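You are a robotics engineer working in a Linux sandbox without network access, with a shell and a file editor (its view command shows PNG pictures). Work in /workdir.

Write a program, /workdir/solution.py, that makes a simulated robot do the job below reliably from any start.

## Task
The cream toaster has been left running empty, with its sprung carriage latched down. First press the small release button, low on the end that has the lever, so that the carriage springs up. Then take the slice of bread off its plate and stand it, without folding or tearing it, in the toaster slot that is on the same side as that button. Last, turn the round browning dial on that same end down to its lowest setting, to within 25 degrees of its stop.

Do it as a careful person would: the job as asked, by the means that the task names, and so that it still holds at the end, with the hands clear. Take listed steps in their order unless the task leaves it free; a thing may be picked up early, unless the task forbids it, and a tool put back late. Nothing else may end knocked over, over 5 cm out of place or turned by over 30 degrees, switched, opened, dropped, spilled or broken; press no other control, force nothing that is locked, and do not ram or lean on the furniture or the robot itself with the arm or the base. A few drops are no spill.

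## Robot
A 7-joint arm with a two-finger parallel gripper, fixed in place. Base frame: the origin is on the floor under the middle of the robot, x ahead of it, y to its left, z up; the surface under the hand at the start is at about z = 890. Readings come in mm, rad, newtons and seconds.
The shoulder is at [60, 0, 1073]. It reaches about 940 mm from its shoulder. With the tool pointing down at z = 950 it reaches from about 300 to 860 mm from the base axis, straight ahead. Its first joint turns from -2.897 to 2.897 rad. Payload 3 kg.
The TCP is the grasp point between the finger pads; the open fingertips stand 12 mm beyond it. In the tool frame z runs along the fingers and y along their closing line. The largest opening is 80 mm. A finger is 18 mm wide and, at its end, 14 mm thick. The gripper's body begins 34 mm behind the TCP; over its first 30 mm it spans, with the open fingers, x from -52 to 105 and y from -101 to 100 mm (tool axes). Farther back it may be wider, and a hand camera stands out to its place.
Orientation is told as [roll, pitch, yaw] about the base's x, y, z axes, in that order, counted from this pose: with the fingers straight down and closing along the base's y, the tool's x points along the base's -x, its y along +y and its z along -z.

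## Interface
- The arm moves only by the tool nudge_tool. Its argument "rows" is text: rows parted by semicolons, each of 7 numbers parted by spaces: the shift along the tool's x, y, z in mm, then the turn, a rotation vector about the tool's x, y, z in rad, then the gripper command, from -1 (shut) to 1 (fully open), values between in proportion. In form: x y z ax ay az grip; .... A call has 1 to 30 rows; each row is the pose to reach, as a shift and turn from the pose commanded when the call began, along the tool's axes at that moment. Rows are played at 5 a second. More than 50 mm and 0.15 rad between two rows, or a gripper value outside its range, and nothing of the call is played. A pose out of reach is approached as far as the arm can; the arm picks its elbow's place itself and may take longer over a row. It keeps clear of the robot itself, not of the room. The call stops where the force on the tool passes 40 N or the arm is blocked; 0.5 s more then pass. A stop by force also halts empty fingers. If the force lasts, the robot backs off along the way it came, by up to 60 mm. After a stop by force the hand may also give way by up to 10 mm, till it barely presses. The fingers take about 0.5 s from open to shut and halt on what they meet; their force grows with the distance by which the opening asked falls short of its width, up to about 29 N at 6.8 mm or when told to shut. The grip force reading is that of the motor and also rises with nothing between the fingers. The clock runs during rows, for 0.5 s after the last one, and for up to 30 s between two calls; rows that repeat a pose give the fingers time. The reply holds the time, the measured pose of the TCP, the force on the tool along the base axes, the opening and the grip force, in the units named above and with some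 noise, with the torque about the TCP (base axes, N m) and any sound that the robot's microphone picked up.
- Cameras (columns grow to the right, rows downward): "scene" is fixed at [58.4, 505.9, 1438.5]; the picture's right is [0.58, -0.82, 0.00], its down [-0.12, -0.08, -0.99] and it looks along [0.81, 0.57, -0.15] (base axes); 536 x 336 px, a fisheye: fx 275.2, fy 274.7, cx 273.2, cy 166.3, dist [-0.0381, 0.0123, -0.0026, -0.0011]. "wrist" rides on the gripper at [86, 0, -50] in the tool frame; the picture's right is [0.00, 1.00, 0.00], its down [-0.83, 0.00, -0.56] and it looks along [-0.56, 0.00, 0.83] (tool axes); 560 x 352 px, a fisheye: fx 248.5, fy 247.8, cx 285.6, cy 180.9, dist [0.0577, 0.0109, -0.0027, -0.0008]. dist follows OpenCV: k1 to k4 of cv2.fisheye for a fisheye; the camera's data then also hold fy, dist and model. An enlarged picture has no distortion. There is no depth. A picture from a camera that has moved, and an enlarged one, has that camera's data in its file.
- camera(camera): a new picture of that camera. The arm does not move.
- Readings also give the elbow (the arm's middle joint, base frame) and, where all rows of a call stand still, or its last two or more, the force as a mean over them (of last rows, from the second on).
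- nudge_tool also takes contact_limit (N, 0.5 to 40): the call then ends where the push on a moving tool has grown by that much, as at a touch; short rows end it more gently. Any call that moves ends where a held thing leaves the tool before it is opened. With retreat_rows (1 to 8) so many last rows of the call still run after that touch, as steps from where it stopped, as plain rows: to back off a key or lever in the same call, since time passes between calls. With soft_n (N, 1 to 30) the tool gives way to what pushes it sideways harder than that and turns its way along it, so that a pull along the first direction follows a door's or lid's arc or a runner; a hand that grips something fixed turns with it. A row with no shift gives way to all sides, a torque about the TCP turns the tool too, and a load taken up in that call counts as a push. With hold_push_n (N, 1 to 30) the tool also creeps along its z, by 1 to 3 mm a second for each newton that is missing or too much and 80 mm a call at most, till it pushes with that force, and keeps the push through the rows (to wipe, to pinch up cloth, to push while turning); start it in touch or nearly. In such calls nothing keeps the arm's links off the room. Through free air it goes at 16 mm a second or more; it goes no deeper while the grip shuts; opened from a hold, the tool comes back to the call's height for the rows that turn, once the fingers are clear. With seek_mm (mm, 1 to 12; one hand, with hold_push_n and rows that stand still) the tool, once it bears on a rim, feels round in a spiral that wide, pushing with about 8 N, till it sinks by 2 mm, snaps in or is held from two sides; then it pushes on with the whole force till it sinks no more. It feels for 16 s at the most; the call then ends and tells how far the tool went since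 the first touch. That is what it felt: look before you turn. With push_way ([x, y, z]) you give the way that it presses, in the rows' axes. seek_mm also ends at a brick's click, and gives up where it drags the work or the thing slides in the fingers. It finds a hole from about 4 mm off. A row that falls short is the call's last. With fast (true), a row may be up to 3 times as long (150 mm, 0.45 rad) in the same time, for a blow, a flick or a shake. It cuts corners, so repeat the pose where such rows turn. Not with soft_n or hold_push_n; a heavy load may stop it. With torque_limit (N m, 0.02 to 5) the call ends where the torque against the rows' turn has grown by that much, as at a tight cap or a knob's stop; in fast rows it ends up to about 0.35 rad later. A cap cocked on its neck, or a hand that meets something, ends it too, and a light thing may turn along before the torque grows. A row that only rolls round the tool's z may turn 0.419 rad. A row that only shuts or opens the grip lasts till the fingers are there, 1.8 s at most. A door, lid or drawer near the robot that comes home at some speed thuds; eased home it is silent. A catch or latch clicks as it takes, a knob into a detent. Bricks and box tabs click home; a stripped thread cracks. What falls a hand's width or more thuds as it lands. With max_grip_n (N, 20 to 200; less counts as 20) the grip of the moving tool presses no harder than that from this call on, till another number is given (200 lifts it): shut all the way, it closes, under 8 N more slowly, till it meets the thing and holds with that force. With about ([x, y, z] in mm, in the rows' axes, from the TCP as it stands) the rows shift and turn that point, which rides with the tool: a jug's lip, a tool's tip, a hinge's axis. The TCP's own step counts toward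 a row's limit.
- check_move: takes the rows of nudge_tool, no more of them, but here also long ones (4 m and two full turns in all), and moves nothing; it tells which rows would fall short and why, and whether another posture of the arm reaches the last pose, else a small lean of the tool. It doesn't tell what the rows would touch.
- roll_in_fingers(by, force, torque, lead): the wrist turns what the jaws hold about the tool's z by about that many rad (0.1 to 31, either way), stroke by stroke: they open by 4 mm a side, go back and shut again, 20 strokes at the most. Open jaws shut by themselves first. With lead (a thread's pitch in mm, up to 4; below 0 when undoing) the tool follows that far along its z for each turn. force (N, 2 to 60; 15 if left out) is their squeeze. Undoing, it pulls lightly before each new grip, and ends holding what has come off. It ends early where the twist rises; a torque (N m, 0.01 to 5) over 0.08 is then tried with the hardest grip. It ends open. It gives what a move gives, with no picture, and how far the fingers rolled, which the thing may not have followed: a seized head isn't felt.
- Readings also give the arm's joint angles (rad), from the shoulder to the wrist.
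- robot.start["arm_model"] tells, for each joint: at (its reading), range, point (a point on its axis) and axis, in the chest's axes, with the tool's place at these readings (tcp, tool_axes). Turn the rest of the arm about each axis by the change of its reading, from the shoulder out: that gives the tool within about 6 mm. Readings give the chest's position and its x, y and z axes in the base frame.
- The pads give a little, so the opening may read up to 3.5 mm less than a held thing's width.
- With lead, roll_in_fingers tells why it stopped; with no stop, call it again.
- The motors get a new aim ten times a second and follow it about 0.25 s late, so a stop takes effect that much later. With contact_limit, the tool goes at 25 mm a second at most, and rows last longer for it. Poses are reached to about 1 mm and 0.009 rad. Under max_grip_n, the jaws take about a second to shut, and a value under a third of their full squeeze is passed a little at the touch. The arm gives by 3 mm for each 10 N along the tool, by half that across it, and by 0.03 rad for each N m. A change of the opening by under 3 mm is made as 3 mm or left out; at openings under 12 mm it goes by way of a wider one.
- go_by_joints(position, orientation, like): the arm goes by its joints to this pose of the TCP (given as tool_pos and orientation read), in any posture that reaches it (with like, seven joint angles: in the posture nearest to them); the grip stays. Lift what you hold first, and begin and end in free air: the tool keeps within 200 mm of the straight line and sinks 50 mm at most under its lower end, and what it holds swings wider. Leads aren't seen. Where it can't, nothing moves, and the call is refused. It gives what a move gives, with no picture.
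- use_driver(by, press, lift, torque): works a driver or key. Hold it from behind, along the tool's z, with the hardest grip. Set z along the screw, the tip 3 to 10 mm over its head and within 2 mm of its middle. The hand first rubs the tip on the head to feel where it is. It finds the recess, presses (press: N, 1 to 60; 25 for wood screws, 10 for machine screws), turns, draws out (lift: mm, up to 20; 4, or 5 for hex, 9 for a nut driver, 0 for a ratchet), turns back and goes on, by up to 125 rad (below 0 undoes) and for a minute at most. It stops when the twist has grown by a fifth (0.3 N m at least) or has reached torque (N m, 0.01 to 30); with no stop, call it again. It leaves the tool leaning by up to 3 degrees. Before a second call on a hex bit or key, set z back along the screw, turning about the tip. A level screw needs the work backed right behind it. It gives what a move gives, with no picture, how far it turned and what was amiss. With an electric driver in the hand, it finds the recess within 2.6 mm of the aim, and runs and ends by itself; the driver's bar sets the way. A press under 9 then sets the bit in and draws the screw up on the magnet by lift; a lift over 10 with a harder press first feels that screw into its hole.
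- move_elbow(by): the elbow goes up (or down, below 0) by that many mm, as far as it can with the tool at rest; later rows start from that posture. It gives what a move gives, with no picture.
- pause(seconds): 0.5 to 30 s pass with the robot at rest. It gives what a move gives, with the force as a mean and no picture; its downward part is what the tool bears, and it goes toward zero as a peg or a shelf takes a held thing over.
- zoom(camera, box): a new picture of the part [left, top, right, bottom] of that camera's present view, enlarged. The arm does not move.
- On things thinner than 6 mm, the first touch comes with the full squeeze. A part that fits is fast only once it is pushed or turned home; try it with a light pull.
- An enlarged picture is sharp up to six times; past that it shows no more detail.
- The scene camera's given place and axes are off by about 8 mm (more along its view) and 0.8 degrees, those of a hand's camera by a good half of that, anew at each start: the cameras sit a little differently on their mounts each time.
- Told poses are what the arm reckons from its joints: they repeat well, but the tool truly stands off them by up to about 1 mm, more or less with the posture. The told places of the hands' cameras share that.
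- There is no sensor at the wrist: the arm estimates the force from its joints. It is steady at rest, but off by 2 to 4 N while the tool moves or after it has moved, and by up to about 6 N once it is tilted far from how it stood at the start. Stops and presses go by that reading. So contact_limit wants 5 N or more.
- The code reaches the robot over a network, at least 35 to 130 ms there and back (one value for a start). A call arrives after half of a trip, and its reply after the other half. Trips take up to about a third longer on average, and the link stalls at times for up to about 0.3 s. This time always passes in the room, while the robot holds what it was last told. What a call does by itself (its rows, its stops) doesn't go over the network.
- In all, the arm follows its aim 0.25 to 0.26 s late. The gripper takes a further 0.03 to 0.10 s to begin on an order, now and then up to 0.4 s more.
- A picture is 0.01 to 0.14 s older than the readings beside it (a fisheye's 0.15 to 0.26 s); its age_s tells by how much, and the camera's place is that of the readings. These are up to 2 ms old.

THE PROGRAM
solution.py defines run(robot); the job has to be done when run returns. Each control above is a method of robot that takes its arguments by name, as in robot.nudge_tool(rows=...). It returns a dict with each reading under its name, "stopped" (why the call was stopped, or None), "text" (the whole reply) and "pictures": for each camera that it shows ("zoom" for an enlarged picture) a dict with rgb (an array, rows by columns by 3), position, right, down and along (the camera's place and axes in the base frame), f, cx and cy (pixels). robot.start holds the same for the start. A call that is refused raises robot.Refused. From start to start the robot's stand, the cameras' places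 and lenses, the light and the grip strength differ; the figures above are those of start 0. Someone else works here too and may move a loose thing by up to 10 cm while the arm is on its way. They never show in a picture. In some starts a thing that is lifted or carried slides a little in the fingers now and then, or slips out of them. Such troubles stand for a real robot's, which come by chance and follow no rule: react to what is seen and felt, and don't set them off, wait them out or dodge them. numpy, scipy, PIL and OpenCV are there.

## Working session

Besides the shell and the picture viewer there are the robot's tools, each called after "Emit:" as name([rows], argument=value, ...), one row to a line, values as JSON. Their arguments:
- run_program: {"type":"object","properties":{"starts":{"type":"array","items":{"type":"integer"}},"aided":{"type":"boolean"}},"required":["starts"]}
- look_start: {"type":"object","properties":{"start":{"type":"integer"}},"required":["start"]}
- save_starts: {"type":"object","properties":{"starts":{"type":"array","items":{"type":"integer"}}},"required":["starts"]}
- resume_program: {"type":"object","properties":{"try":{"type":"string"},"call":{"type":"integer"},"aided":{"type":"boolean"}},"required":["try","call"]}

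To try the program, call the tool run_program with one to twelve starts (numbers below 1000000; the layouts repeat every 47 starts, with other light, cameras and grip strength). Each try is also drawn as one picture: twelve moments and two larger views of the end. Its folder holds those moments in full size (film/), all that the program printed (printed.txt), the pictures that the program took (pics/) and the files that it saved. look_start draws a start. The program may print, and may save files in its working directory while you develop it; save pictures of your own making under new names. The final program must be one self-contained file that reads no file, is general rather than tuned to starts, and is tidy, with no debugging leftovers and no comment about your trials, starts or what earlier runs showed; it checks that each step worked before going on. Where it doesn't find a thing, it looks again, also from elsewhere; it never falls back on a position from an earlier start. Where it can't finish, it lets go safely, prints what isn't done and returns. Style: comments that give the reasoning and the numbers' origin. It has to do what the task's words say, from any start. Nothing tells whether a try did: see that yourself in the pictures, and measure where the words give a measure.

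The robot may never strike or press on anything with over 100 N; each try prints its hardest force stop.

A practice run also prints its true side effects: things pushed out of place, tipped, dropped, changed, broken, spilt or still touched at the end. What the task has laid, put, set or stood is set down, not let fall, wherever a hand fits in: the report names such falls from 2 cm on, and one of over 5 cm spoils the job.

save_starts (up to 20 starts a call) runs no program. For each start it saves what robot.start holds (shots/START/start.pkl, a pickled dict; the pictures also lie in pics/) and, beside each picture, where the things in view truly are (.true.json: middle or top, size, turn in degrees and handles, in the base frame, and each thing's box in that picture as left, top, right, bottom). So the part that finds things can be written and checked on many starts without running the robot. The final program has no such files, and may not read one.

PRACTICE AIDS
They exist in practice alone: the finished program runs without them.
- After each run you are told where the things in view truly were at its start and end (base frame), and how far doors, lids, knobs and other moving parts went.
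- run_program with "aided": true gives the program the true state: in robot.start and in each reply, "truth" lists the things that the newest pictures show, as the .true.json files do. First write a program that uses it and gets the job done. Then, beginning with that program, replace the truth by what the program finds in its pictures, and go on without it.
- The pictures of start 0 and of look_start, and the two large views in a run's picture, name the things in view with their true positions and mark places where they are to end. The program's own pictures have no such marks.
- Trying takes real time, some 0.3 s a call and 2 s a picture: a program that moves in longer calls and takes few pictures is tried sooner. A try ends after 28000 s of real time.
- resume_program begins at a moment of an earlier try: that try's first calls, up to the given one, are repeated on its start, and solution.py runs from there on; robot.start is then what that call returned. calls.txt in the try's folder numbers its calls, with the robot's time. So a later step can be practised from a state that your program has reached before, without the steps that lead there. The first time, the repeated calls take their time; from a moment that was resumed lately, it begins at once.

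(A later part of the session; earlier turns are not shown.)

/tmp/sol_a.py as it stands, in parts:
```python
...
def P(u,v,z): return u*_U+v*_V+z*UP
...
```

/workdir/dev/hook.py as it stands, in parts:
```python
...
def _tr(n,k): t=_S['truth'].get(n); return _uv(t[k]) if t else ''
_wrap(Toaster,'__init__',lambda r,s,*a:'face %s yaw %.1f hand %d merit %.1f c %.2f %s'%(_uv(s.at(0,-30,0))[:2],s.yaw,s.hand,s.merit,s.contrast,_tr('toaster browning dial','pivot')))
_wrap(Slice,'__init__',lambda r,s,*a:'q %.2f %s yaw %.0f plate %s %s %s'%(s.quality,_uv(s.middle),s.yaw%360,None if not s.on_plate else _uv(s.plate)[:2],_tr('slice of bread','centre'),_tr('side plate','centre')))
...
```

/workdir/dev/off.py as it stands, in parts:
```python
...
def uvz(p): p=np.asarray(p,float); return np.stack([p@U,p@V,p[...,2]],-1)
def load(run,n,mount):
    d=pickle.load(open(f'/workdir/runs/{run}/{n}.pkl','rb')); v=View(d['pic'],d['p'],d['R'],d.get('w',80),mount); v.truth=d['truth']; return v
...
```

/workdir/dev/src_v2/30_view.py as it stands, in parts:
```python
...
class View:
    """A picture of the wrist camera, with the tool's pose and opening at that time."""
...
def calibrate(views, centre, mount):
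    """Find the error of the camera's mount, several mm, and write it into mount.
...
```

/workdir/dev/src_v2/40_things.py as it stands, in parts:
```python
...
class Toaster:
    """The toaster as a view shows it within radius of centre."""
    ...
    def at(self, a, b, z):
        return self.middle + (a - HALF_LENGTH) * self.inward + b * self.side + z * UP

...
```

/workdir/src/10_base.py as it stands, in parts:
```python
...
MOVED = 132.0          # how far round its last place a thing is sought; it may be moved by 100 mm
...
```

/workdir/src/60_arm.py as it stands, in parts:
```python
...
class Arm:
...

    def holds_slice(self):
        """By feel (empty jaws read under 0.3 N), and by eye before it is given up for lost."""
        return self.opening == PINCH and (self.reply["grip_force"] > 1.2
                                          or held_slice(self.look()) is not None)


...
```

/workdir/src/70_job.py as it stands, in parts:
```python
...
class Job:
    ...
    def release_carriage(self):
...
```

Emit:
run_program(starts=[39,40,41,42,43,44,45,46,5117,61234,770021,999983])

```text
start 39: the program ran to its end; ended at 165 s after 116 calls; force stops 0; side effects: none; picture: runs/052_start39/film.png
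truly, at the start (base frame, mm): toaster cancel button middle [343.0, 527.0, 928.0], slid to -0.0 (shut 0.0, open 2.0); slice of bread middle [473.0, 204.0, 903.0]; toaster browning dial middle [383.0, 482.0, 928.0], turned to 100.0 degrees (shut 0.0, open 250.0); toaster lever middle [439.0, 581.0, 941.0], slid to 75.2 (shut 0.0, open 76.0); toaster middle [461.0, 602.0, 985.0], turned -45.0 degrees; side plate middle [474.0, 205.0, 900.0], turned -45.0 degrees; dish paste tub middle [64.0, 629.0, 908.0], turned -45.0 degrees
truly, at the end (base frame, mm): toaster cancel button middle [344.0, 524.0, 928.0], slid to -0.0 (shut 0.0, open 2.0); slice of bread middle [428.0, 600.0, 1059.0]; toaster browning dial middle [384.0, 480.0, 928.0], turned to 0.0 degrees (shut 0.0, open 250.0); toaster lever middle [439.0, 579.0, 1016.0], slid to -0.0 (shut 0.0, open 76.0); toaster middle [461.0, 601.0, 985.0], turned -44.0 degrees; side plate middle [474.0, 205.0, 900.0], turned -45.0 degrees; dish paste tub middle [64.0, 629.0, 908.0], turned -45.0 degrees; lid middle [721.0, 481.0, 1100.0], turned -45.0 degrees; kettle switch middle [291.0, 747.0, 928.0], turned to 0.0 degrees (shut 0.0, open 14.0)
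truly, parts that move: toaster cancel button slides from 0 (shut) to 2 (open) mm: -0 at the start, -0 to 1.7 on the way, -0 at the end; toaster browning dial turns from 0 (shut) to 250 (open) degrees: 100 at the start, -0 to 100 on the way, 0 at the end; toaster lever slides from 0 (shut) to 76 (open) mm: 75.2 at the start, -0 to 75.4 on the way, -0 at the end; kettle lid turns from 0 (shut) to 82 (open) degrees: -0 at the start, -0 to -0 on the way, -0 at the end; kettle switch turns from 0 (shut) to 14 (open) degrees: 0 at the start, 0 to 0 on the way, 0 at the end; top drawer slides from 0 (shut) to 380 (open) mm: 0 at the start, 0 to 0 on the way, 0 at the end; worktop light switch turns from -9 (shut) to 9 (open) degrees: 9 at the start, 9 to 9 on the way, 9 at the end; hood light switch turns from -9 (shut) to 9 (open) degrees: 9 at the start, 9 to 9 on the way, 9 at the end

start 40: the program ran to its end; ended at 163 s after 118 calls; force stops 0; side effects: none; picture: runs/052_start40/film.png
truly, at the start (base frame, mm): toaster cancel button middle [308.0, 562.0, 928.0], slid to -0.0 (shut 0.0, open 2.0); slice of bread middle [438.0, 240.0, 903.0]; toaster browning dial middle [348.0, 517.0, 928.0], turned to 100.0 degrees (shut 0.0, open 250.0); side plate middle [438.0, 240.0, 900.0], turned -45.0 degrees; lid middle [686.0, 516.0, 1100.0], turned -45.0 degrees; sandwich pack cover middle [651.0, 348.0, 939.0], turned -51.0 degrees; toaster middle [426.0, 638.0, 985.0], turned -45.0 degrees; toaster lever middle [404.0, 616.0, 941.0], slid to 75.2 (shut 0.0, open 76.0); ham sandwich middle [654.0, 350.0, 916.0]
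truly, at the end (base frame, mm): toaster cancel button middle [309.0, 560.0, 928.0], slid to -0.0 (shut 0.0, open 2.0); slice of bread middle [394.0, 636.0, 1059.0]; toaster browning dial middle [350.0, 515.0, 928.0], turned to 0.0 degrees (shut 0.0, open 250.0); toaster lever middle [405.0, 614.0, 1016.0], slid to -0.0 (shut 0.0, open 76.0); toaster middle [426.0, 637.0, 985.0], turned -44.0 degrees; side plate middle [438.0, 240.0, 900.0], turned -45.0 degrees; lid middle [686.0, 516.0, 1100.0], turned -45.0 degrees; dish paste tub middle [28.0, 665.0, 908.0], turned -45.0 degrees; kettle switch middle [255.0, 782.0, 928.0], turned to 0.0 degrees (shut 0.0, open 14.0)
truly, parts that move: toaster cancel button slides from 0 (shut) to 2 (open) mm: -0 at the start, -0 to 1.3 on the way, -0 at the end; toaster browning dial turns from 0 (shut) to 250 (open) degrees: 100 at the start, -0 to 100.5 on the way, 0 at the end; toaster lever slides from 0 (shut) to 76 (open) mm: 75.2 at the start, -0 to 75.4 on the way, -0 at the end; kettle lid turns from 0 (shut) to 82 (open) degrees: -0 at the start, -0 to -0 on the way, -0 at the end; kettle switch turns from 0 (shut) to 14 (open) degrees: 0 at the start, 0 to 0 on the way, 0 at the end; top drawer slides from 0 (shut) to 380 (open) mm: 0 at the start, 0 to 0 on the way, 0 at the end; worktop light switch turns from -9 (shut) to 9 (open) degrees: 9 at the start, 9 to 9 on the way, 9 at the end; spray bottle trigger turns from 0 (shut) to 20 (open) degrees: -0 at the start, -0 to -0 on the way, -0 at the end

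start 41: the program ran to its end; ended at 167 s after 123 calls; force stops 0; side effects: none; picture: runs/052_start41/film.png
truly, at the start (base frame, mm): slice of bread middle [473.0, 204.0, 903.0]; toaster browning dial middle [383.0, 482.0, 928.0], turned to 100.0 degrees (shut 0.0, open 250.0); dish paste tub middle [63.0, 629.0, 908.0], turned -45.0 degrees; kettle switch middle [290.0, 747.0, 928.0], turned to 0.0 degrees (shut 0.0, open 14.0)
truly, at the end (base frame, mm): toaster cancel button middle [343.0, 526.0, 928.0], slid to -0.0 (shut 0.0, open 2.0); slice of bread middle [428.0, 600.0, 1059.0]; toaster browning dial middle [383.0, 482.0, 928.0], turned to 0.4 degrees (shut 0.0, open 250.0); toaster lever middle [439.0, 580.0, 1016.0], slid to -0.0 (shut 0.0, open 76.0); toaster middle [461.0, 602.0, 985.0], turned -45.0 degrees; side plate middle [474.0, 205.0, 900.0], turned -45.0 degrees; dish paste tub middle [63.0, 629.0, 908.0], turned -45.0 degrees; kettle switch middle [290.0, 747.0, 928.0], turned to 0.0 degrees (shut 0.0, open 14.0); lid middle [721.0, 481.0, 1100.0], turned -45.0 degrees
truly, parts that move: toaster browning dial turns from 0 (shut) to 250 (open) degrees: 100 at the start, 0.4 to 100 on the way, 0.4 at the end; kettle switch turns from 0 (shut) to 14 (open) degrees: 0 at the start, 0 to 0 on the way, 0 at the end; toaster cancel button slides from 0 (shut) to 2 (open) mm: -0 at the start, -0 to 1.7 on the way, -0 at the end; toaster lever slides from 0 (shut) to 76 (open) mm: 75.2 at the start, -0 to 75.4 on the way, -0 at the end; kettle lid turns from 0 (shut) to 82 (open) degrees: -0 at the start, -0 to -0 on the way, -0 at the end; top drawer slides from 0 (shut) to 380 (open) mm: 0 at the start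, 0 to 0 on the way, 0 at the end; worktop light switch turns from -9 (shut) to 9 (open) degrees: 9 at the start, 9 to 9 on the way, 9 at the end; hood light switch turns from -9 (shut) to 9 (open) degrees: 9 at the start, 9 to 9 on the way, 9 at the end

start 42: the program ran to its end; ended at 162 s after 117 calls; force stops 0; side effects: none; picture: runs/052_start42/film.png
truly, at the start (base frame, mm): toaster cancel button middle [343.0, 527.0, 928.0], slid to -0.0 (shut 0.0, open 2.0); slice of bread middle [473.0, 204.0, 903.0]; toaster browning dial middle [383.0, 482.0, 928.0], turned to 100.0 degrees (shut 0.0, open 250.0); toaster middle [461.0, 602.0, 985.0], turned -45.0 degrees; toaster lever middle [439.0, 581.0, 941.0], slid to 75.2 (shut 0.0, open 76.0); lid middle [721.0, 481.0, 1100.0], turned -45.0 degrees; side plate middle [474.0, 205.0, 900.0], turned -45.0 degrees; sandwich pack cover middle [686.0, 312.0, 939.0], turned -51.0 degrees; still water bottle middle [721.0, 481.0, 996.0], turned -45.0 degrees
truly, at the end (base frame, mm): toaster cancel button middle [342.0, 528.0, 928.0], slid to -0.0 (shut 0.0, open 2.0); slice of bread middle [430.0, 603.0, 1060.0]; toaster browning dial middle [382.0, 483.0, 928.0], turned to 0.0 degrees (shut 0.0, open 250.0); toaster lever middle [439.0, 581.0, 1016.0], slid to -0.0 (shut 0.0, open 76.0); toaster middle [461.0, 603.0, 985.0], turned -45.0 degrees; side plate middle [474.0, 205.0, 900.0], turned -45.0 degrees; dish paste tub middle [64.0, 629.0, 908.0], turned -45.0 degrees; kettle switch middle [291.0, 747.0, 928.0], turned to 0.0 degrees (shut 0.0, open 14.0); lid middle [721.0, 481.0, 1100.0], turned -45.0 degrees
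truly, parts that move: toaster cancel button slides from 0 (shut) to 2 (open) mm: -0 at the start, -0 to 1.6 on the way, -0 at the end; toaster browning dial turns from 0 (shut) to 250 (open) degrees: 100 at the start, 0 to 100 on the way, 0 at the end; toaster lever slides from 0 (shut) to 76 (open) mm: 75.2 at the start, -0 to 75.4 on the way, -0 at the end; kettle lid turns from 0 (shut) to 82 (open) degrees: -0 at the start, -0 to -0 on the way, -0 at the end; kettle switch turns from 0 (shut) to 14 (open) degrees: 0 at the start, 0 to 0 on the way, 0 at the end; top drawer slides from 0 (shut) to 380 (open) mm: 0 at the start, 0 to 0 on the way, 0 at the end; worktop light switch turns from -9 (shut) to 9 (open) degrees: 9 at the start, 9 to 9 on the way, 9 at the end; spray bottle trigger turns from 0 (shut) to 20 (open) degrees: -0 at the start, -0 to -0 on the way, -0 at the end

start 43: the program ran to its end; ended at 166 s after 114 calls; force stops 0; side effects: none; picture: runs/052_start43/film.png
truly, at the start (base frame, mm): toaster cancel button middle [343.0, 527.0, 928.0], slid to -0.0 (shut 0.0, open 2.0); slice of bread middle [473.0, 204.0, 903.0]; toaster browning dial middle [383.0, 482.0, 928.0], turned to 100.0 degrees (shut 0.0, open 250.0); side plate middle [474.0, 205.0, 900.0], turned -45.0 degrees; sandwich pack cover middle [686.0, 312.0, 939.0], turned -51.0 degrees
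truly, at the end (base frame, mm): toaster cancel button middle [343.0, 527.0, 928.0], slid to -0.0 (shut 0.0, open 2.0); slice of bread middle [421.0, 612.0, 1060.0]; toaster browning dial middle [383.0, 482.0, 928.0], turned to 0.0 degrees (shut 0.0, open 250.0); toaster lever middle [439.0, 580.0, 1016.0], slid to -0.0 (shut 0.0, open 76.0); toaster middle [461.0, 602.0, 985.0], turned -45.0 degrees; side plate middle [474.0, 205.0, 900.0], turned -45.0 degrees; dish paste tub middle [64.0, 629.0, 908.0], turned -45.0 degrees; kettle switch middle [291.0, 747.0, 928.0], turned to 0.0 degrees (shut 0.0, open 14.0); lid middle [721.0, 481.0, 1100.0], turned -45.0 degrees
truly, parts that move: toaster cancel button slides from 0 (shut) to 2 (open) mm: -0 at the start, -0 to 0.8 on the way, -0 at the end; toaster browning dial turns from 0 (shut) to 250 (open) degrees: 100 at the start, 0 to 100 on the way, 0 at the end; toaster lever slides from 0 (shut) to 76 (open) mm: 75.2 at the start, -0 to 75.4 on the way, -0 at the end; kettle lid turns from 0 (shut) to 82 (open) degrees: -0 at the start, -0 to -0 on the way, -0 at the end; kettle switch turns from 0 (shut) to 14 (open) degrees: 0 at the start, 0 to 0 on the way, 0 at the end; top drawer slides from 0 (shut) to 380 (open) mm: 0 at the start, 0 to 0 on the way, 0 at the end; worktop light switch turns from -9 (shut) to 9 (open) degrees: 9 at the start, 9 to 9 on the way, 9 at the end; spray bottle trigger turns from 0 (shut) to 20 (open) degrees: -0 at the start, -0 to -0 on the way, -0 at the end

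start 44: the program ran to its end; ended at 94 s after 82 calls; force stops 1, the hardest at 40 N; side effects: none; picture: runs/052_start44/film.png
truly, at the start (base frame, mm): slice of bread middle [473.0, 204.0, 903.0]; left toaster slot top [441.0, 622.0, 935.0], turned 45.0 degrees; toaster browning dial middle [383.0, 482.0, 928.0], turned to 100.0 degrees (shut 0.0, open 250.0); dish paste tub middle [63.0, 629.0, 908.0], turned -45.0 degrees
truly, at the end (base frame, mm): toaster cancel button middle [347.0, 528.0, 928.0], slid to -0.0 (shut 0.0, open 2.0); slice of bread middle [473.0, 204.0, 903.0]; left toaster slot top [444.0, 625.0, 935.0], turned 46.0 degrees; toaster browning dial middle [388.0, 484.0, 928.0], turned to 100.2 degrees (shut 0.0, open 250.0); toaster lever middle [442.0, 583.0, 941.0], slid to 75.4 (shut 0.0, open 76.0); toaster middle [464.0, 605.0, 985.0], turned -44.0 degrees; dish paste tub middle [63.0, 629.0, 908.0], turned -45.0 degrees; kettle switch middle [290.0, 747.0, 928.0], turned to 0.0 degrees (shut 0.0, open 14.0); side plate middle [474.0, 205.0, 900.0], turned -45.0 degrees; kettle lid middle [322.0, 852.0, 1105.0], turned to -0.0 degrees (shut 0.0, open 82.0)
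truly, parts that move: toaster browning dial turns from 0 (shut) to 250 (open) degrees: 100 at the start, 99 to 100.6 on the way, 100.2 at the end; toaster cancel button slides from 0 (shut) to 2 (open) mm: -0 at the start, -0 to -0 on the way, -0 at the end; toaster lever slides from 0 (shut) to 76 (open) mm: 75.2 at the start, 75.2 to 75.4 on the way, 75.4 at the end; kettle lid turns from 0 (shut) to 82 (open) degrees: -0 at the start, -0 to -0 on the way, -0 at the end; kettle switch turns from 0 (shut) to 14 (open) degrees: 0 at the start, 0 to 0 on the way, 0 at the end; top drawer slides from 0 (shut) to 380 (open) mm: 0 at the start, 0 to 0 on the way, 0 at the end
Not done: release the carriage, stand the slice in the slot, turn the dial down (the carriage stays down).

start 45: the program ran to its end; ended at 157 s after 117 calls; force stops 0; side effects: none; picture: runs/052_start45/film.png
truly, at the start (base frame, mm): toaster cancel button middle [343.0, 527.0, 928.0], slid to -0.0 (shut 0.0, open 2.0); slice of bread middle [473.0, 204.0, 903.0]; toaster browning dial middle [383.0, 482.0, 928.0], turned to 100.0 degrees (shut 0.0, open 250.0); toaster lever middle [439.0, 581.0, 941.0], slid to 75.2 (shut 0.0, open 76.0); toaster middle [461.0, 603.0, 985.0], turned -45.0 degrees; dish paste tub middle [63.0, 629.0, 908.0], turned -45.0 degrees; side plate middle [474.0, 205.0, 900.0], turned -45.0 degrees; kettle switch middle [290.0, 747.0, 928.0], turned to 0.0 degrees (shut 0.0, open 14.0)
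truly, at the end (base frame, mm): toaster cancel button middle [343.0, 528.0, 928.0], slid to -0.0 (shut 0.0, open 2.0); slice of bread middle [420.0, 613.0, 1060.0]; toaster browning dial middle [382.0, 482.0, 928.0], turned to 0.0 degrees (shut 0.0, open 250.0); toaster lever middle [439.0, 581.0, 1016.0], slid to -0.0 (shut 0.0, open 76.0); toaster middle [461.0, 603.0, 985.0], turned -45.0 degrees; side plate middle [474.0, 205.0, 900.0], turned -45.0 degrees; dish paste tub middle [63.0, 629.0, 908.0], turned -45.0 degrees; kettle switch middle [290.0, 747.0, 928.0], turned to 0.0 degrees (shut 0.0, open 14.0); lid middle [721.0, 481.0, 1100.0], turned -45.0 degrees
truly, parts that move: toaster cancel button slides from 0 (shut) to 2 (open) mm: -0 at the start, -0 to 0.8 on the way, -0 at the end; toaster browning dial turns from 0 (shut) to 250 (open) degrees: 100 at the start, -0 to 100 on the way, 0 at the end; toaster lever slides from 0 (shut) to 76 (open) mm: 75.2 at the start, -0 to 75.4 on the way, -0 at the end; kettle switch turns from 0 (shut) to 14 (open) degrees: 0 at the start, 0 to 0 on the way, 0 at the end; kettle lid turns from 0 (shut) to 82 (open) degrees: -0 at the start, -0 to -0 on the way, -0 at the end; top drawer slides from 0 (shut) to 380 (open) mm: 0 at the start, 0 to 0 on the way, 0 at the end; worktop light switch turns from -9 (shut) to 9 (open) degrees: 9 at the start, 9 to 9 on the way, 9 at the end; spray bottle trigger turns from 0 (shut) to 20 (open) degrees: -0 at the start, -0 to -0 on the way, -0 at the end

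start 46: the program ran to its end; ended at 156 s after 116 calls; force stops 0; side effects: none; picture: runs/052_start46/film.png
truly, at the start (base frame, mm): toaster cancel button middle [343.0, 527.0, 928.0], slid to -0.0 (shut 0.0, open 2.0); slice of bread middle [473.0, 204.0, 903.0]; toaster browning dial middle [383.0, 482.0, 928.0], turned to 100.0 degrees (shut 0.0, open 250.0); side plate middle [474.0, 205.0, 900.0], turned -45.0 degrees; sandwich pack cover middle [686.0, 312.0, 939.0], turned -51.0 degrees; ham sandwich middle [689.0, 315.0, 916.0]; sandwich pack middle [689.0, 315.0, 894.0], turned -51.0 degrees; sandwich pack cover middle [761.0, 230.0, 939.0], turned -37.0 degrees; cheese sandwich middle [764.0, 233.0, 915.0]; sandwich pack middle [764.0, 233.0, 894.0], turned -37.0 degrees; lid middle [721.0, 481.0, 1100.0], turned -45.0 degrees; still water bottle middle [721.0, 481.0, 996.0], turned -45.0 degrees
truly, at the end (base frame, mm): toaster cancel button middle [343.0, 528.0, 928.0], slid to -0.0 (shut 0.0, open 2.0); slice of bread middle [421.0, 613.0, 1060.0]; toaster browning dial middle [383.0, 482.0, 928.0], turned to 0.0 degrees (shut 0.0, open 250.0); toaster lever middle [439.0, 581.0, 1016.0], slid to -0.0 (shut 0.0, open 76.0); toaster middle [461.0, 603.0, 985.0], turned -45.0 degrees; side plate middle [474.0, 205.0, 900.0], turned -45.0 degrees; dish paste tub middle [64.0, 629.0, 908.0], turned -45.0 degrees; kettle switch middle [291.0, 747.0, 928.0], turned to 0.0 degrees (shut 0.0, open 14.0); lid middle [721.0, 481.0, 1100.0], turned -45.0 degrees
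truly, parts that move: toaster cancel button slides from 0 (shut) to 2 (open) mm: -0 at the start, -0 to 1.3 on the way, -0 at the end; toaster browning dial turns from 0 (shut) to 250 (open) degrees: 100 at the start, 0 to 100 on the way, 0 at the end; toaster lever slides from 0 (shut) to 76 (open) mm: 75.2 at the start, -0 to 75.4 on the way, -0 at the end; kettle switch turns from 0 (shut) to 14 (open) degrees: 0 at the start, 0 to 0 on the way, 0 at the end; kettle lid turns from 0 (shut) to 82 (open) degrees: -0 at the start, -0 to -0 on the way, -0 at the end; top drawer slides from 0 (shut) to 380 (open) mm: 0 at the start, 0 to 0 on the way, 0 at the end; worktop light switch turns from -9 (shut) to 9 (open) degrees: 9 at the start, 9 to 9 on the way, 9 at the end; spray bottle trigger turns from 0 (shut) to 20 (open) degrees: -0 at the start, -0 to -0 on the way, -0 at the end

start 5117: the program ran to its end; ended at 166 s after 118 calls; force stops 0; side effects: none; picture: runs/052_start5117/film.png
truly, at the start (base frame, mm): toaster cancel button middle [343.0, 527.0, 928.0], slid to -0.0 (shut 0.0, open 2.0); slice of bread middle [473.0, 204.0, 903.0]; toaster browning dial middle [383.0, 482.0, 928.0], turned to 100.0 degrees (shut 0.0, open 250.0); dish paste tub middle [63.0, 629.0, 908.0], turned -45.0 degrees; toaster lever middle [439.0, 581.0, 941.0], slid to 75.2 (shut 0.0, open 76.0); toaster middle [461.0, 603.0, 985.0], turned -45.0 degrees; kettle switch middle [290.0, 747.0, 928.0], turned to 0.0 degrees (shut 0.0, open 14.0)
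truly, at the end (base frame, mm): toaster cancel button middle [343.0, 527.0, 928.0], slid to -0.0 (shut 0.0, open 2.0); slice of bread middle [421.0, 612.0, 1060.0]; toaster browning dial middle [383.0, 482.0, 928.0], turned to 0.0 degrees (shut 0.0, open 250.0); toaster lever middle [439.0, 580.0, 1016.0], slid to -0.0 (shut 0.0, open 76.0); toaster middle [461.0, 602.0, 985.0], turned -45.0 degrees; side plate middle [474.0, 205.0, 900.0], turned -45.0 degrees; dish paste tub middle [63.0, 629.0, 908.0], turned -45.0 degrees; kettle switch middle [290.0, 747.0, 928.0], turned to 0.0 degrees (shut 0.0, open 14.0); lid middle [721.0, 481.0, 1100.0], turned -45.0 degrees
truly, parts that move: toaster cancel button slides from 0 (shut) to 2 (open) mm: -0 at the start, -0 to 1.1 on the way, -0 at the end; toaster browning dial turns from 0 (shut) to 250 (open) degrees: 100 at the start, -0 to 100 on the way, 0 at the end; toaster lever slides from 0 (shut) to 76 (open) mm: 75.2 at the start, -0 to 75.4 on the way, -0 at the end; kettle switch turns from 0 (shut) to 14 (open) degrees: 0 at the start, 0 to 0 on the way, 0 at the end; kettle lid turns from 0 (shut) to 82 (open) degrees: -0 at the start, -0 to -0 on the way, -0 at the end; top drawer slides from 0 (shut) to 380 (open) mm: 0 at the start, 0 to 0 on the way, 0 at the end; worktop light switch turns from -9 (shut) to 9 (open) degrees: 9 at the start, 9 to 9 on the way, 9 at the end; hood light switch turns from -9 (shut) to 9 (open) degrees: 9 at the start, 9 to 9 on the way, 9 at the end

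start 61234: the program ran to its end; ended at 65 s after 55 calls; force stops 0; side effects: none; picture: runs/052_start61234/film.png
truly, at the start (base frame, mm): slice of bread middle [438.0, 240.0, 903.0]; toaster browning dial middle [347.0, 517.0, 928.0], turned to 100.0 degrees (shut 0.0, open 250.0); dish paste tub middle [28.0, 665.0, 908.0], turned -45.0 degrees
truly, at the end (base frame, mm): toaster cancel button middle [308.0, 562.0, 928.0], slid to -0.0 (shut 0.0, open 2.0); slice of bread middle [438.0, 240.0, 903.0]; toaster browning dial middle [347.0, 517.0, 928.0], turned to 100.0 degrees (shut 0.0, open 250.0); toaster lever middle [403.0, 616.0, 941.0], slid to 75.2 (shut 0.0, open 76.0); toaster middle [425.0, 638.0, 985.0], turned -45.0 degrees; side plate middle [438.0, 241.0, 900.0], turned -45.0 degrees; lid middle [686.0, 516.0, 1100.0], turned -45.0 degrees; sandwich pack cover middle [651.0, 348.0, 939.0], turned -51.0 degrees
truly, parts that move: toaster browning dial turns from 0 (shut) to 250 (open) degrees: 100 at the start, 100 to 100 on the way, 100 at the end; toaster cancel button slides from 0 (shut) to 2 (open) mm: -0 at the start, -0 to -0 on the way, -0 at the end; toaster lever slides from 0 (shut) to 76 (open) mm: 75.2 at the start, 75.2 to 75.2 on the way, 75.2 at the end; kettle switch turns from 0 (shut) to 14 (open) degrees: 0 at the start, 0 to 0 on the way, 0 at the end; kettle lid turns from 0 (shut) to 82 (open) degrees: -0 at the start, -0 to -0 on the way, -0 at the end
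Not done: release the carriage, stand the slice in the slot, turn the dial down (the toaster's controls can't be made out).

start 770021: the program ran to its end; ended at 165 s after 117 calls; force stops 0; side effects: none; picture: runs/052_start770021/film.png
truly, at the start (base frame, mm): slice of bread middle [509.0, 169.0, 903.0]; left toaster slot top [477.0, 587.0, 935.0], turned 45.0 degrees; toaster browning dial middle [418.0, 447.0, 928.0], turned to 100.0 degrees (shut 0.0, open 250.0); dish paste tub middle [99.0, 594.0, 908.0], turned -45.0 degrees
truly, at the end (base frame, mm): toaster cancel button middle [379.0, 491.0, 928.0], slid to -0.0 (shut 0.0, open 2.0); slice of bread middle [458.0, 576.0, 1060.0]; left toaster slot top [477.0, 587.0, 1010.0], turned 45.0 degrees; toaster browning dial middle [418.0, 446.0, 928.0], turned to 0.0 degrees (shut 0.0, open 250.0); toaster lever middle [474.0, 545.0, 1016.0], slid to -0.0 (shut 0.0, open 76.0); toaster middle [496.0, 567.0, 985.0], turned -45.0 degrees; side plate middle [509.0, 170.0, 900.0], turned -45.0 degrees; dish paste tub middle [99.0, 594.0, 908.0], turned -45.0 degrees; kettle switch middle [326.0, 711.0, 928.0], turned to 0.0 degrees (shut 0.0, open 14.0); lid middle [757.0, 445.0, 1100.0], turned -45.0 degrees
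truly, parts that move: toaster browning dial turns from 0 (shut) to 250 (open) degrees: 100 at the start, 0 to 100 on the way, 0 at the end; toaster cancel button slides from 0 (shut) to 2 (open) mm: -0 at the start, -0 to 1.4 on the way, -0 at the end; toaster lever slides from 0 (shut) to 76 (open) mm: 75.2 at the start, -0 to 75.4 on the way, -0 at the end; kettle lid turns from 0 (shut) to 82 (open) degrees: -0 at the start, -0 to -0 on the way, -0 at the end; kettle switch turns from 0 (shut) to 14 (open) degrees: 0 at the start, 0 to 0 on the way, 0 at the end; top drawer slides from 0 (shut) to 380 (open) mm: 0 at the start, 0 to 0 on the way, 0 at the end; worktop light switch turns from -9 (shut) to 9 (open) degrees: 9 at the start, 9 to 9 on the way, 9 at the end; spray bottle trigger turns from 0 (shut) to 20 (open) degrees: -0 at the start, -0 to -0 on the way, -0 at the end

start 999983: the program ran to its end; ended at 166 s after 118 calls; force stops 0; side effects: none; picture: runs/052_start999983/film.png
truly, at the start (base frame, mm): toaster cancel button middle [343.0, 527.0, 928.0], slid to -0.0 (shut 0.0, open 2.0); slice of bread middle [473.0, 204.0, 903.0]; toaster browning dial middle [383.0, 482.0, 928.0], turned to 100.0 degrees (shut 0.0, open 250.0); toaster lever middle [439.0, 581.0, 941.0], slid to 75.2 (shut 0.0, open 76.0); toaster middle [461.0, 603.0, 985.0], turned -45.0 degrees; dish paste tub middle [63.0, 629.0, 908.0], turned -45.0 degrees; side plate middle [474.0, 205.0, 900.0], turned -45.0 degrees; kettle switch middle [290.0, 747.0, 928.0], turned to 0.0 degrees (shut 0.0, open 14.0); kettle lid middle [322.0, 852.0, 1105.0], turned to -0.0 degrees (shut 0.0, open 82.0)
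truly, at the end (base frame, mm): toaster cancel button middle [343.0, 527.0, 928.0], slid to -0.0 (shut 0.0, open 2.0); slice of bread middle [429.0, 604.0, 1059.0]; toaster browning dial middle [383.0, 482.0, 928.0], turned to 0.4 degrees (shut 0.0, open 250.0); toaster lever middle [439.0, 581.0, 1016.0], slid to -0.0 (shut 0.0, open 76.0); toaster middle [461.0, 603.0, 985.0], turned -45.0 degrees; side plate middle [474.0, 205.0, 900.0], turned -45.0 degrees; dish paste tub middle [63.0, 629.0, 908.0], turned -45.0 degrees; kettle switch middle [290.0, 747.0, 928.0], turned to 0.0 degrees (shut 0.0, open 14.0); lid middle [721.0, 481.0, 1100.0], turned -45.0 degrees
truly, parts that move: toaster cancel button slides from 0 (shut) to 2 (open) mm: -0 at the start, -0 to 1.7 on the way, -0 at the end; toaster browning dial turns from 0 (shut) to 250 (open) degrees: 100 at the start, 0.3 to 100.1 on the way, 0.4 at the end; toaster lever slides from 0 (shut) to 76 (open) mm: 75.2 at the start, -0 to 75.4 on the way, -0 at the end; kettle switch turns from 0 (shut) to 14 (open) degrees: 0 at the start, 0 to 0 on the way, 0 at the end; kettle lid turns from 0 (shut) to 82 (open) degrees: -0 at the start, -0 to -0 on the way, -0 at the end; top drawer slides from 0 (shut) to 380 (open) mm: 0 at the start, 0 to 0 on the way, 0 at the end; worktop light switch turns from -9 (shut) to 9 (open) degrees: 9 at the start, 9 to 9 on the way, 9 at the end; spray bottle trigger turns from 0 (shut) to 20 (open) degrees: -0 at the start, -0 to -0 on the way, -0 at the end
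```

```bash
cd /workdir; ls runs/052_start44/pics | head -8; ls runs/052_start44/pics | wc -l; cat runs/052_start44/pics/$(ls runs/052_start44/pics | grep json | sed -n 3p) | tr -d ' \n' | cut -c1-700; echo; cat dev/off.py; cat dev/sheet.py; cat dev/margins.py | head -40; du -sh runs
```

```text
000_scene.json
000_scene.png
000_wrist.json
000_wrist.png
005_wrist.json
005_wrist.png
009_wrist.json
009_wrist.png
48
{"position":[4.3,282.5,1282.4],"right":[-0.9998,0.0195,0.0028],"down":[0.0142,0.6134,0.7897],"along":[0.0136,0.7896,-0.6135],"f":248.5,"cx":285.6,"cy":180.9,"fy":247.8,"dist":[0.0577,0.0109,-0.0027,-0.0008],"model":"fisheye","age_s":0.251}

import glob,pickle,time,sys
src=''.join(open(f).read() for f in sorted(glob.glob('/workdir/src/*.py')))
exec(compile(src,'src','exec'))
np.set_printoptions(precision=2,suppress=True,linewidth=200)
U=unit([1,1,0]); V=unit([-1,1,0])
def uvz(p): p=np.asarray(p,float); return np.stack([p@U,p@V,p[...,2]],-1)
def load(run,n,mount):
    d=pickle.load(open(f'/workdir/runs/{run}/{n}.pkl','rb')); v=View(d['pic'],d['p'],d['R'],d.get('w',80),mount); v.truth=d['truth']; return v
def rgbat(v,pts):
    px=v.pixels(pts).astype(np.float32); return cv2.remap(v.picture['rgb'],px,None,cv2.INTER_LINEAR)
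def show(ims,cols,name='a',gamma=.7):
    h=max(i.shape[0] for i in ims); w=max(i.shape[1] for i in ims); S=np.zeros((h*((len(ims)+cols-1)//cols),w*cols,3),np.uint8)
    for k,i in enumerate(ims):
        if i.ndim==2: i=np.dstack([i]*3)
        S[h*(k//cols):h*(k//cols)+i.shape[0],w*(k%cols):w*(k%cols)+i.shape[1]]=i
    cv2.imwrite(f'/workdir/view/{name}.png',(255*(S[:,:,::-1]/255.)**gamma).astype(np.uint8))
def lv(run,n):
    d=pickle.load(open(f'/workdir/runs/{run}/v{int(n):02d}.pkl','rb')); v=View(d['pic'],d['p'],d['R'],d['w'],d['mount']); v.truth=d['truth']; return v
import sys
from PIL import Image, ImageDraw
out=sys.argv[1]; cols=int(sys.argv[2]); w=int(sys.argv[3]); fs=sys.argv[4:]
ims=[Image.open(f).convert('RGB') for f in fs]
h=max(int(i.height*w/i.width) for i in ims)
S=Image.new('RGB',(cols*w,h*((len(ims)+cols-1)//cols)))
for k,(i,f) in enumerate(zip(ims,fs)):
    i=i.resize((w,int(i.height*w/i.width)),Image.LANCZOS)
    i=i.point(lambda v:int(255*(v/255)**0.7))
    ImageDraw.Draw(i).text((4,4),f.split('/')[-1],fill=(255,255,0)); S.paste(i,(w*(k%cols),h*(k//cols)))
S.save('/workdir/view/'+out+'.png')
import sys,re; sys.path.insert(0,'/workdir/dev')
from off import *
import warnings; warnings.simplefilter('ignore')
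def mk(face,yaw):
    t=Toaster.__new__(Toaster); t.hand=1; t.yaw=yaw; t.inward=heading(yaw); t.side=heading(yaw+90)
    t.middle=face[0]*U+face[1]*V+135*t.inward+30*t.side; return t
def events(run):
    n=0;t=None;good=None
    for l in open(f'/workdir/runs/{run}/log.txt'):
        m=re.match(r'\d+ v(\d+) ',l)
        if m: n=int(m[1]); continue
        m=re.search(r'Toaster face \[(\S+), (\S+)\] yaw (\S+) hand \S+ merit (\S+) c (\S+)',l)
        if m:
            t=mk((float(m[1]),float(m[2])),float(m[3])); t.merit,t.contrast=float(m[4]),float(m[5])
            if t.merit>9: good=t
            yield 'T',n,t; continue
        for k in ('carriage_is_up','held_slice','slice_stands','dial_angle',' Slice '):
            if k in l: yield k.strip(),n,(good if k!=' Slice ' else l)
if __name__=='__main__':
  for d in sorted(sum([glob.glob('/workdir/runs/%s*'%a) for a in sys.argv[1:]],[])):
    run=d.split('/')[-1]; out=[]
    for k,n,t in events(run):
        v=lv(run,n)
        if k=='T':
            if v.tcp[2]>1200 and t.merit>7: out.append('T%.0f/%.2f'%(t.merit,t.contrast))
        elif k=='carriage_is_up':
            lo,hi=(np.nanmean(v.sample(v.light,np.array([t.at(-15,b,z+k) for b in (-12,-9,9,12) for k in (-3,0,3)]))) for z in (970,1045)); out.append('c%.1f'%(lo-hi))
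        elif k=='held_slice':
            y,x=np.meshgrid(np.arange(-30,30.1,.5),np.arange(25,65,.5)); w=v.sample(v.warmth,v.tcp+np.dstack([x,y,0*x+28])@v.axes.T)-np.nanmedian(v.warmth)
            out.append('h%.2f'%np.nanmin(np.sort(np.nan_to_num(w),axis=1)[:,-13]))
        elif k=='slice_stands':
            a,z=np.meshgrid(np.arange(45,225.0),CARRIAGE+np.arange(88,125.0)); w=v.sample(v.warmth,t.at(a[...,None],SLOT_B,z[...,None]))-np.nanmedian(v.warmth)
            c=np.sort(np.nan_to_num(w),axis=0)[-3]; out.append('s%d/%.2f'%((c>.4).sum(),np.sort(c)[-60]))
        elif k=='dial_angle':
            an=np.arange(-54,306,2); r=-np.sin(np.radians(an))[:,None,None]; h=np.cos(np.radians(an))[:,None,None]; ra=np.arange(5,8.6,.5)[:,None]
            L=v.sample(v.light,t.at(-DIAL_OUT,DIAL_B+ra*r,CONTROLS_Z+ra*h)).mean(axis=1); L=sum(np.roll(L,k) for k in range(-3,4))/7; out.append('d%.1f'%(L.max()-np.median(L)))
    print(run[4:],'L%.0f'%np.exp(np.nanpercentile(lv(run,3).light,90)),' '.join(out))
1.8G	runs
```

```bash
cd /workdir; cat > dev/replay.py <<'E'
import sys,json,os; sys.path.insert(0,'/workdir/dev')
from off import *
import warnings; warnings.simplefilter('ignore')
def pics(run):
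    out=[]
    for f in sorted(glob.glob(f'/workdir/runs/{run}/pics/*_wrist.json')):
        p=json.load(open(f)); p['rgb']=cv2.imread(f[:-4]+'png')[:,:,::-1].copy()
        for k in ('position','right','down','along'): p[k]=np.array(p[k])
        out.append(p)
    C0=np.column_stack([out[0][k] for k in ('right','down','along')])
    return out[1:]
_C=np.array([[0,1,0],[-.8315,0,-.5555],[-.5555,0,.8315]]).T
def mkview(p,mount,w=80):
    R=np.column_stack([p[k] for k in ('right','down','along')])@_C.T
    return View(p,p['position']-R@[86,0,-50],R,w,mount)
def desc(t): return 'face %s yaw %.1f hand %d merit %.1f c %.2f'%(uvz(t.at(0,0,0))[:2].round(1),t.yaw,t.hand,t.merit,t.contrast)
if __name__=='__main__':
    run=sys.argv[1]; P=pics(run); it=iter(enumerate(P))
    class A:
        mount=np.zeros(6); opening=80; tcp=np.array([300.,300,1200]); axes=np.eye(3); reply=dict(force=[0,0,0],text='heard',stopped=None)
        def look(s):
            k,p=next(it); v=mkview(p,s.mount); s.tcp=v.tcp; print('view',k,uvz(v.tcp).round()); return v
        def __getattr__(s,n): return lambda *a,**k: n!='holds_slice'
    j=Job.__new__(Job); j.arm=A(); j.toaster=None
    i0=Toaster.__init__
    def i1(s,*a,**k): i0(s,*a,**k); print('    ',desc(s))
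    Toaster.__init__=i1
    c0=calibrate
    def c1(v,c,m): c0(v,c,m); print('   mount',m[:3],m[3:]*1000)
    import off; off.calibrate=c1
    v0=mkview(P[0],np.zeros(6)); j.arm.tcp=v0.tcp
    try: j.release_carriage()
    except Exception as e: print(repr(e))
E
python dev/replay.py 052_start44; python dev/replay.py 052_start61234
python dev/sheet.py a 3 500 $(ls runs/052_start44/pics/*_wrist.png | sed -n '2p;3p;4p;7p;8p;9p') $(ls runs/052_start61234/pics/*_wrist.png | sed -n '2p;3p;4p;7p;8p;9p')
```

```text
view 0 [ 273.  264. 1262.]
     face [613.7 157.4] yaw 44.6 hand -1 merit 9.3 c 0.29
view 1 [ 524.  160. 1263.]
     face [609.  98.] yaw 45.7 hand -1 merit 14.8 c 0.40
view 2 [ 518.   98. 1262.]
     face [607.3  97.7] yaw 45.1 hand -1 merit 15.1 c 0.40
view 3 [ 457.    8. 1181.]
view 4 [ 456.  187. 1180.]
view 5 [ 456.   99. 1093.]
   mount [-3.33  3.77 -0.94] [ 0.4  -8.02  4.43]
     face [629.7 158.2] yaw 23.6 hand -1 merit 8.2 c 0.42
view 6 [ 509.  206. 1032.]
     face [610.6 105.1] yaw 32.3 hand -1 merit 8.1 c 0.41
view 7 [ 482.  135. 1031.]
     face [615.8 100.6] yaw 43.7 hand -1 merit 8.3 c 0.42
view 8 [ 485.  103. 1032.]
     face [564.1 102.4] yaw 49.2 hand -1 merit 9.4 c 0.46
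view 9 [ 434.   93. 1032.]
     face [616.1 100.6] yaw 44.3 hand -1 merit 8.5 c 0.43
Trouble("the toaster's controls can't be made out")
view 0 [ 264.  273. 1263.]
     face [591.1 144.9] yaw 41.0 hand 1 merit 9.7 c 0.29
view 1 [ 507.  148. 1262.]
     face [617.1 146.3] yaw 44.2 hand 1 merit 19.5 c 0.49
view 2 [ 464.   56. 1182.]
view 3 [ 466.  236. 1181.]
view 4 [ 465.  147. 1092.]
   mount [-3.12 -1.74  4.87] [-11.78   3.08  -8.56]
     face [618.7 149.5] yaw 45.2 hand 1 merit 17.9 c 0.79
view 5 [ 508.  252. 1032.]
     face [618.9 148.5] yaw 44.2 hand 1 merit 17.2 c 0.76
view 6 [ 475.  162. 1032.]
     face [619.6 149.9] yaw 44.2 hand 1 merit 19.6 c 0.85
view 7 [ 432.  148. 1032.]
     face [620.3 149.9] yaw 46.5 hand 1 merit 19.8 c 0.86
view 8 [ 490.  143. 1032.]
     face [618.9 149.4] yaw 46.5 hand 1 merit 19.2 c 0.84
view 9 [562. 149. 960.]
     face [619.7 149.5] yaw 50.9 hand 1 merit 15.8 c 0.82
view 10 [ 487.  150. 1031.]
     face [620.3 149.7] yaw 50.9 hand 1 merit 17.0 c 0.76
view 11 [ 434.  136. 1032.]
     face [619.9 150. ] yaw 45.6 hand 1 merit 19.4 c 0.85
view 12 [ 484.  187. 1032.]
     face [619.  149.1] yaw 45.6 hand 1 merit 19.4 c 0.84
view 13 [563. 171. 960.]
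     face [624.2 148.1] yaw 37.6 hand 1 merit 15.5 c 0.75
view 14 [ 493.  198. 1032.]
     face [619.  149.2] yaw 45.2 hand 1 merit 18.8 c 0.82
view 15 [ 522.  229. 1032.]
     face [619.1 149.2] yaw 45.4 hand 1 merit 17.2 c 0.74
Trouble('the carriage stays down')
```

View /workdir/view/a.png

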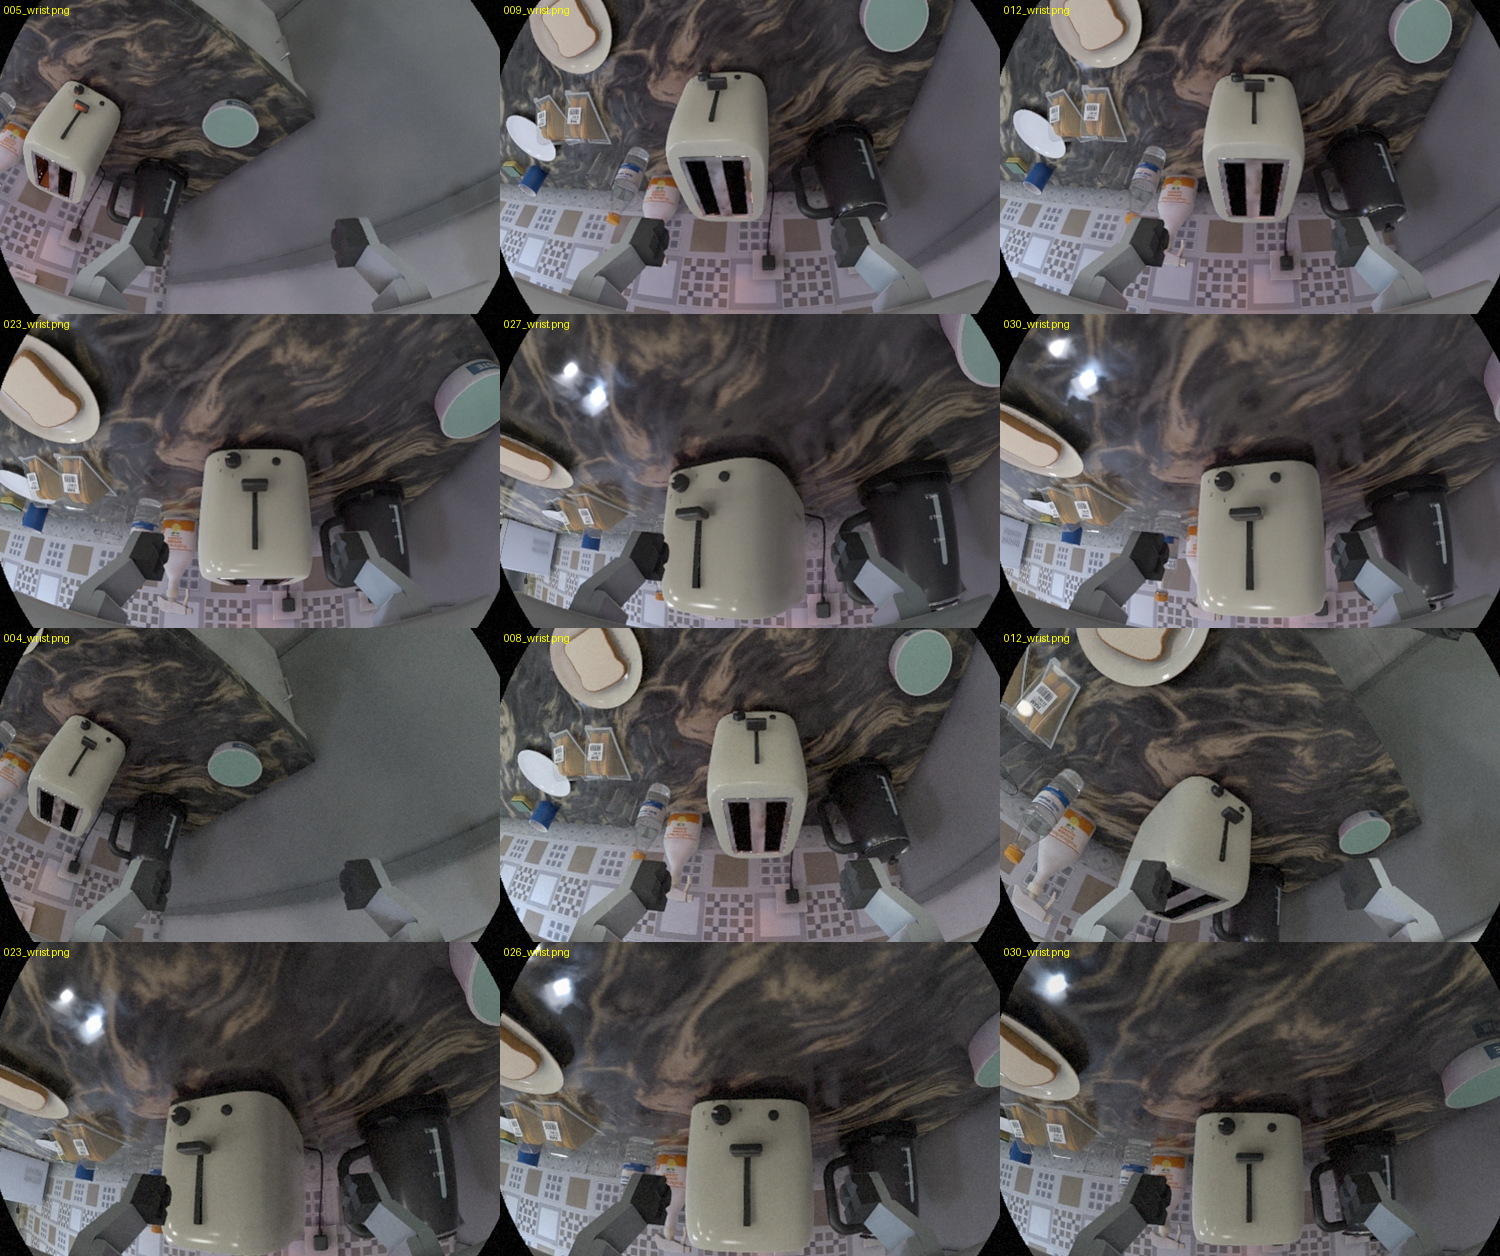

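```bash
cd /workdir; nproc
cat > dev/mkset.py <<'E'
import sys; sys.path.insert(0,'/workdir/dev')
from replay import *
from multiprocessing import Pool
cv2.setNumThreads(1)
def one(run):
    P=pics(run); m=np.zeros(6); vs=[mkview(p,m) for p in P]; z=[v.tcp[2] for v in vs]
    k=next(i for i in range(len(z)) if abs(z[i]-1180)<8)
    c=uvz((vs[k].tcp+vs[k+1].tcp)/2)+[150,0,0]
    face=np.array([round((c[0]-617.3)/50)*50+617.3, round(c[1]/50)*50.])
    calibrate(vs[k-1:k+3],(face[0]-100)*U+face[1]*V,m)
    return run,dict(face=face,mount=m,k=k,tcps=np.array([uvz(v.tcp) for v in vs]))
if __name__=='__main__':
    try: D=pickle.load(open('/workdir/view/set.pkl','rb'))
    except Exception: D={}
    runs=[d.split('/')[-1] for a in sys.argv[1:] for d in sorted(glob.glob('/workdir/runs/%s*'%a))]
    D.update(dict(Pool().map(one,runs))); pickle.dump(D,open('/workdir/view/set.pkl','wb'))
    print(len(D), sorted({tuple(d['face']) for d in D.values()}))
E
OMP_NUM_THREADS=1 python dev/mkset.py 018 019 037 052
cat > dev/evalt.py <<'E'
import sys; sys.path.insert(0,'/workdir/dev')
from replay import *
from multiprocessing import Pool
cv2.setNumThreads(1)
D=pickle.load(open('/workdir/view/set.pkl','rb'))
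def err(t,face): return [*(uvz(t.at(0,0,0))[:2]-face),(t.yaw-45+180)%360-180]
def one(run):
    d=D[run]; P=pics(run); k=d['k']; face=d['face']; rng=np.random.default_rng(1); out=[]
    mid=(face[0]+135)*U+face[1]*V
    def trial(kind,i,mount,w=80):
        v=mkview(P[i],mount,w); c=mid+np.r_[rng.uniform(-60,60,2),0]; y=45+rng.uniform(-12,12)
        a,b=[Toaster(v,c,MOVED,y+np.arange(-30,31,10),[h]) for h in (1,-1)]
        out.append((kind,run,i,*err(a,face),a.merit,a.merit-b.merit))
    trial('high0',k-1,np.zeros(6)); trial('high',k-1,d['mount']); trial('low',k+2,d['mount'])
    T=d['tcps']; f=[i for i in range(k+3,len(T)) if abs(T[i][2]-1031)<5 and np.hypot(T[i][0]-face[0]+130,T[i][1]-face[1])<15][:3]
    for i in f: trial('face',i,d['mount'])
    for i in range(k+3,len(T)):
        if abs(T[i][2]-1261)<5 and np.hypot(T[i][0]-face[0]+90,T[i][1]-face[1]+130)<15: trial('held',i,d['mount'],3)
    return out
if __name__=='__main__':
    R=sum(Pool().map(one,list(D)),[])
    for kind in ('high0','high','low','face','held'):
        r=[x for x in R if x[0]==kind]; A=np.array([x[3:] for x in r])
        print(kind,len(A),'mean',A[:,:3].mean(0),'sd',A[:,:3].std(0),'max',abs(A[:,:3]).max(0),'merit min %.1f'%A[:,3].min(),'hand margin',np.sort(A[:,4])[:3])
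E
time OMP_NUM_THREADS=1 python dev/evalt.py
```

```text
2
44 [(np.float64(567.3), np.float64(150.0)), (np.float64(617.3), np.float64(50.0)), (np.float64(617.3), np.float64(100.0)), (np.float64(617.3), np.float64(150.0)), (np.float64(667.3), np.float64(100.0)), (np.float64(667.3), np.float64(150.0))]
high0 44 mean [-2.73 -0.17 -0.3 ] sd [4.68 2.98 0.66] max [12.32  6.88  2.74] merit min 14.6 hand margin [1.48 1.76 2.12]
high 44 mean [-1.41  0.29 -0.24] sd [0.95 0.73 0.21] max [3.35 1.57 0.7 ] merit min 15.6 hand margin [2.28 2.3  2.51]
low 44 mean [0.25 0.14 0.42] sd [0.74 0.66 0.43] max [1.73 1.24 1.63] merit min 14.7 hand margin [7.2  7.6  7.76]
face 131 mean [0.35 0.1  0.8 ] sd [0.9  0.86 0.71] max [2.63 2.41 3.  ] merit min 17.1 hand margin [8.52 8.6  8.74]
held 42 mean [-1.19  0.34  0.06] sd [0.92 1.01 0.29] max [3.25 2.45 0.97] merit min 13.0 hand margin [2.09 2.28 2.35]
real	1m2.177s
user	1m45.620s
sys	0m8.722s
```

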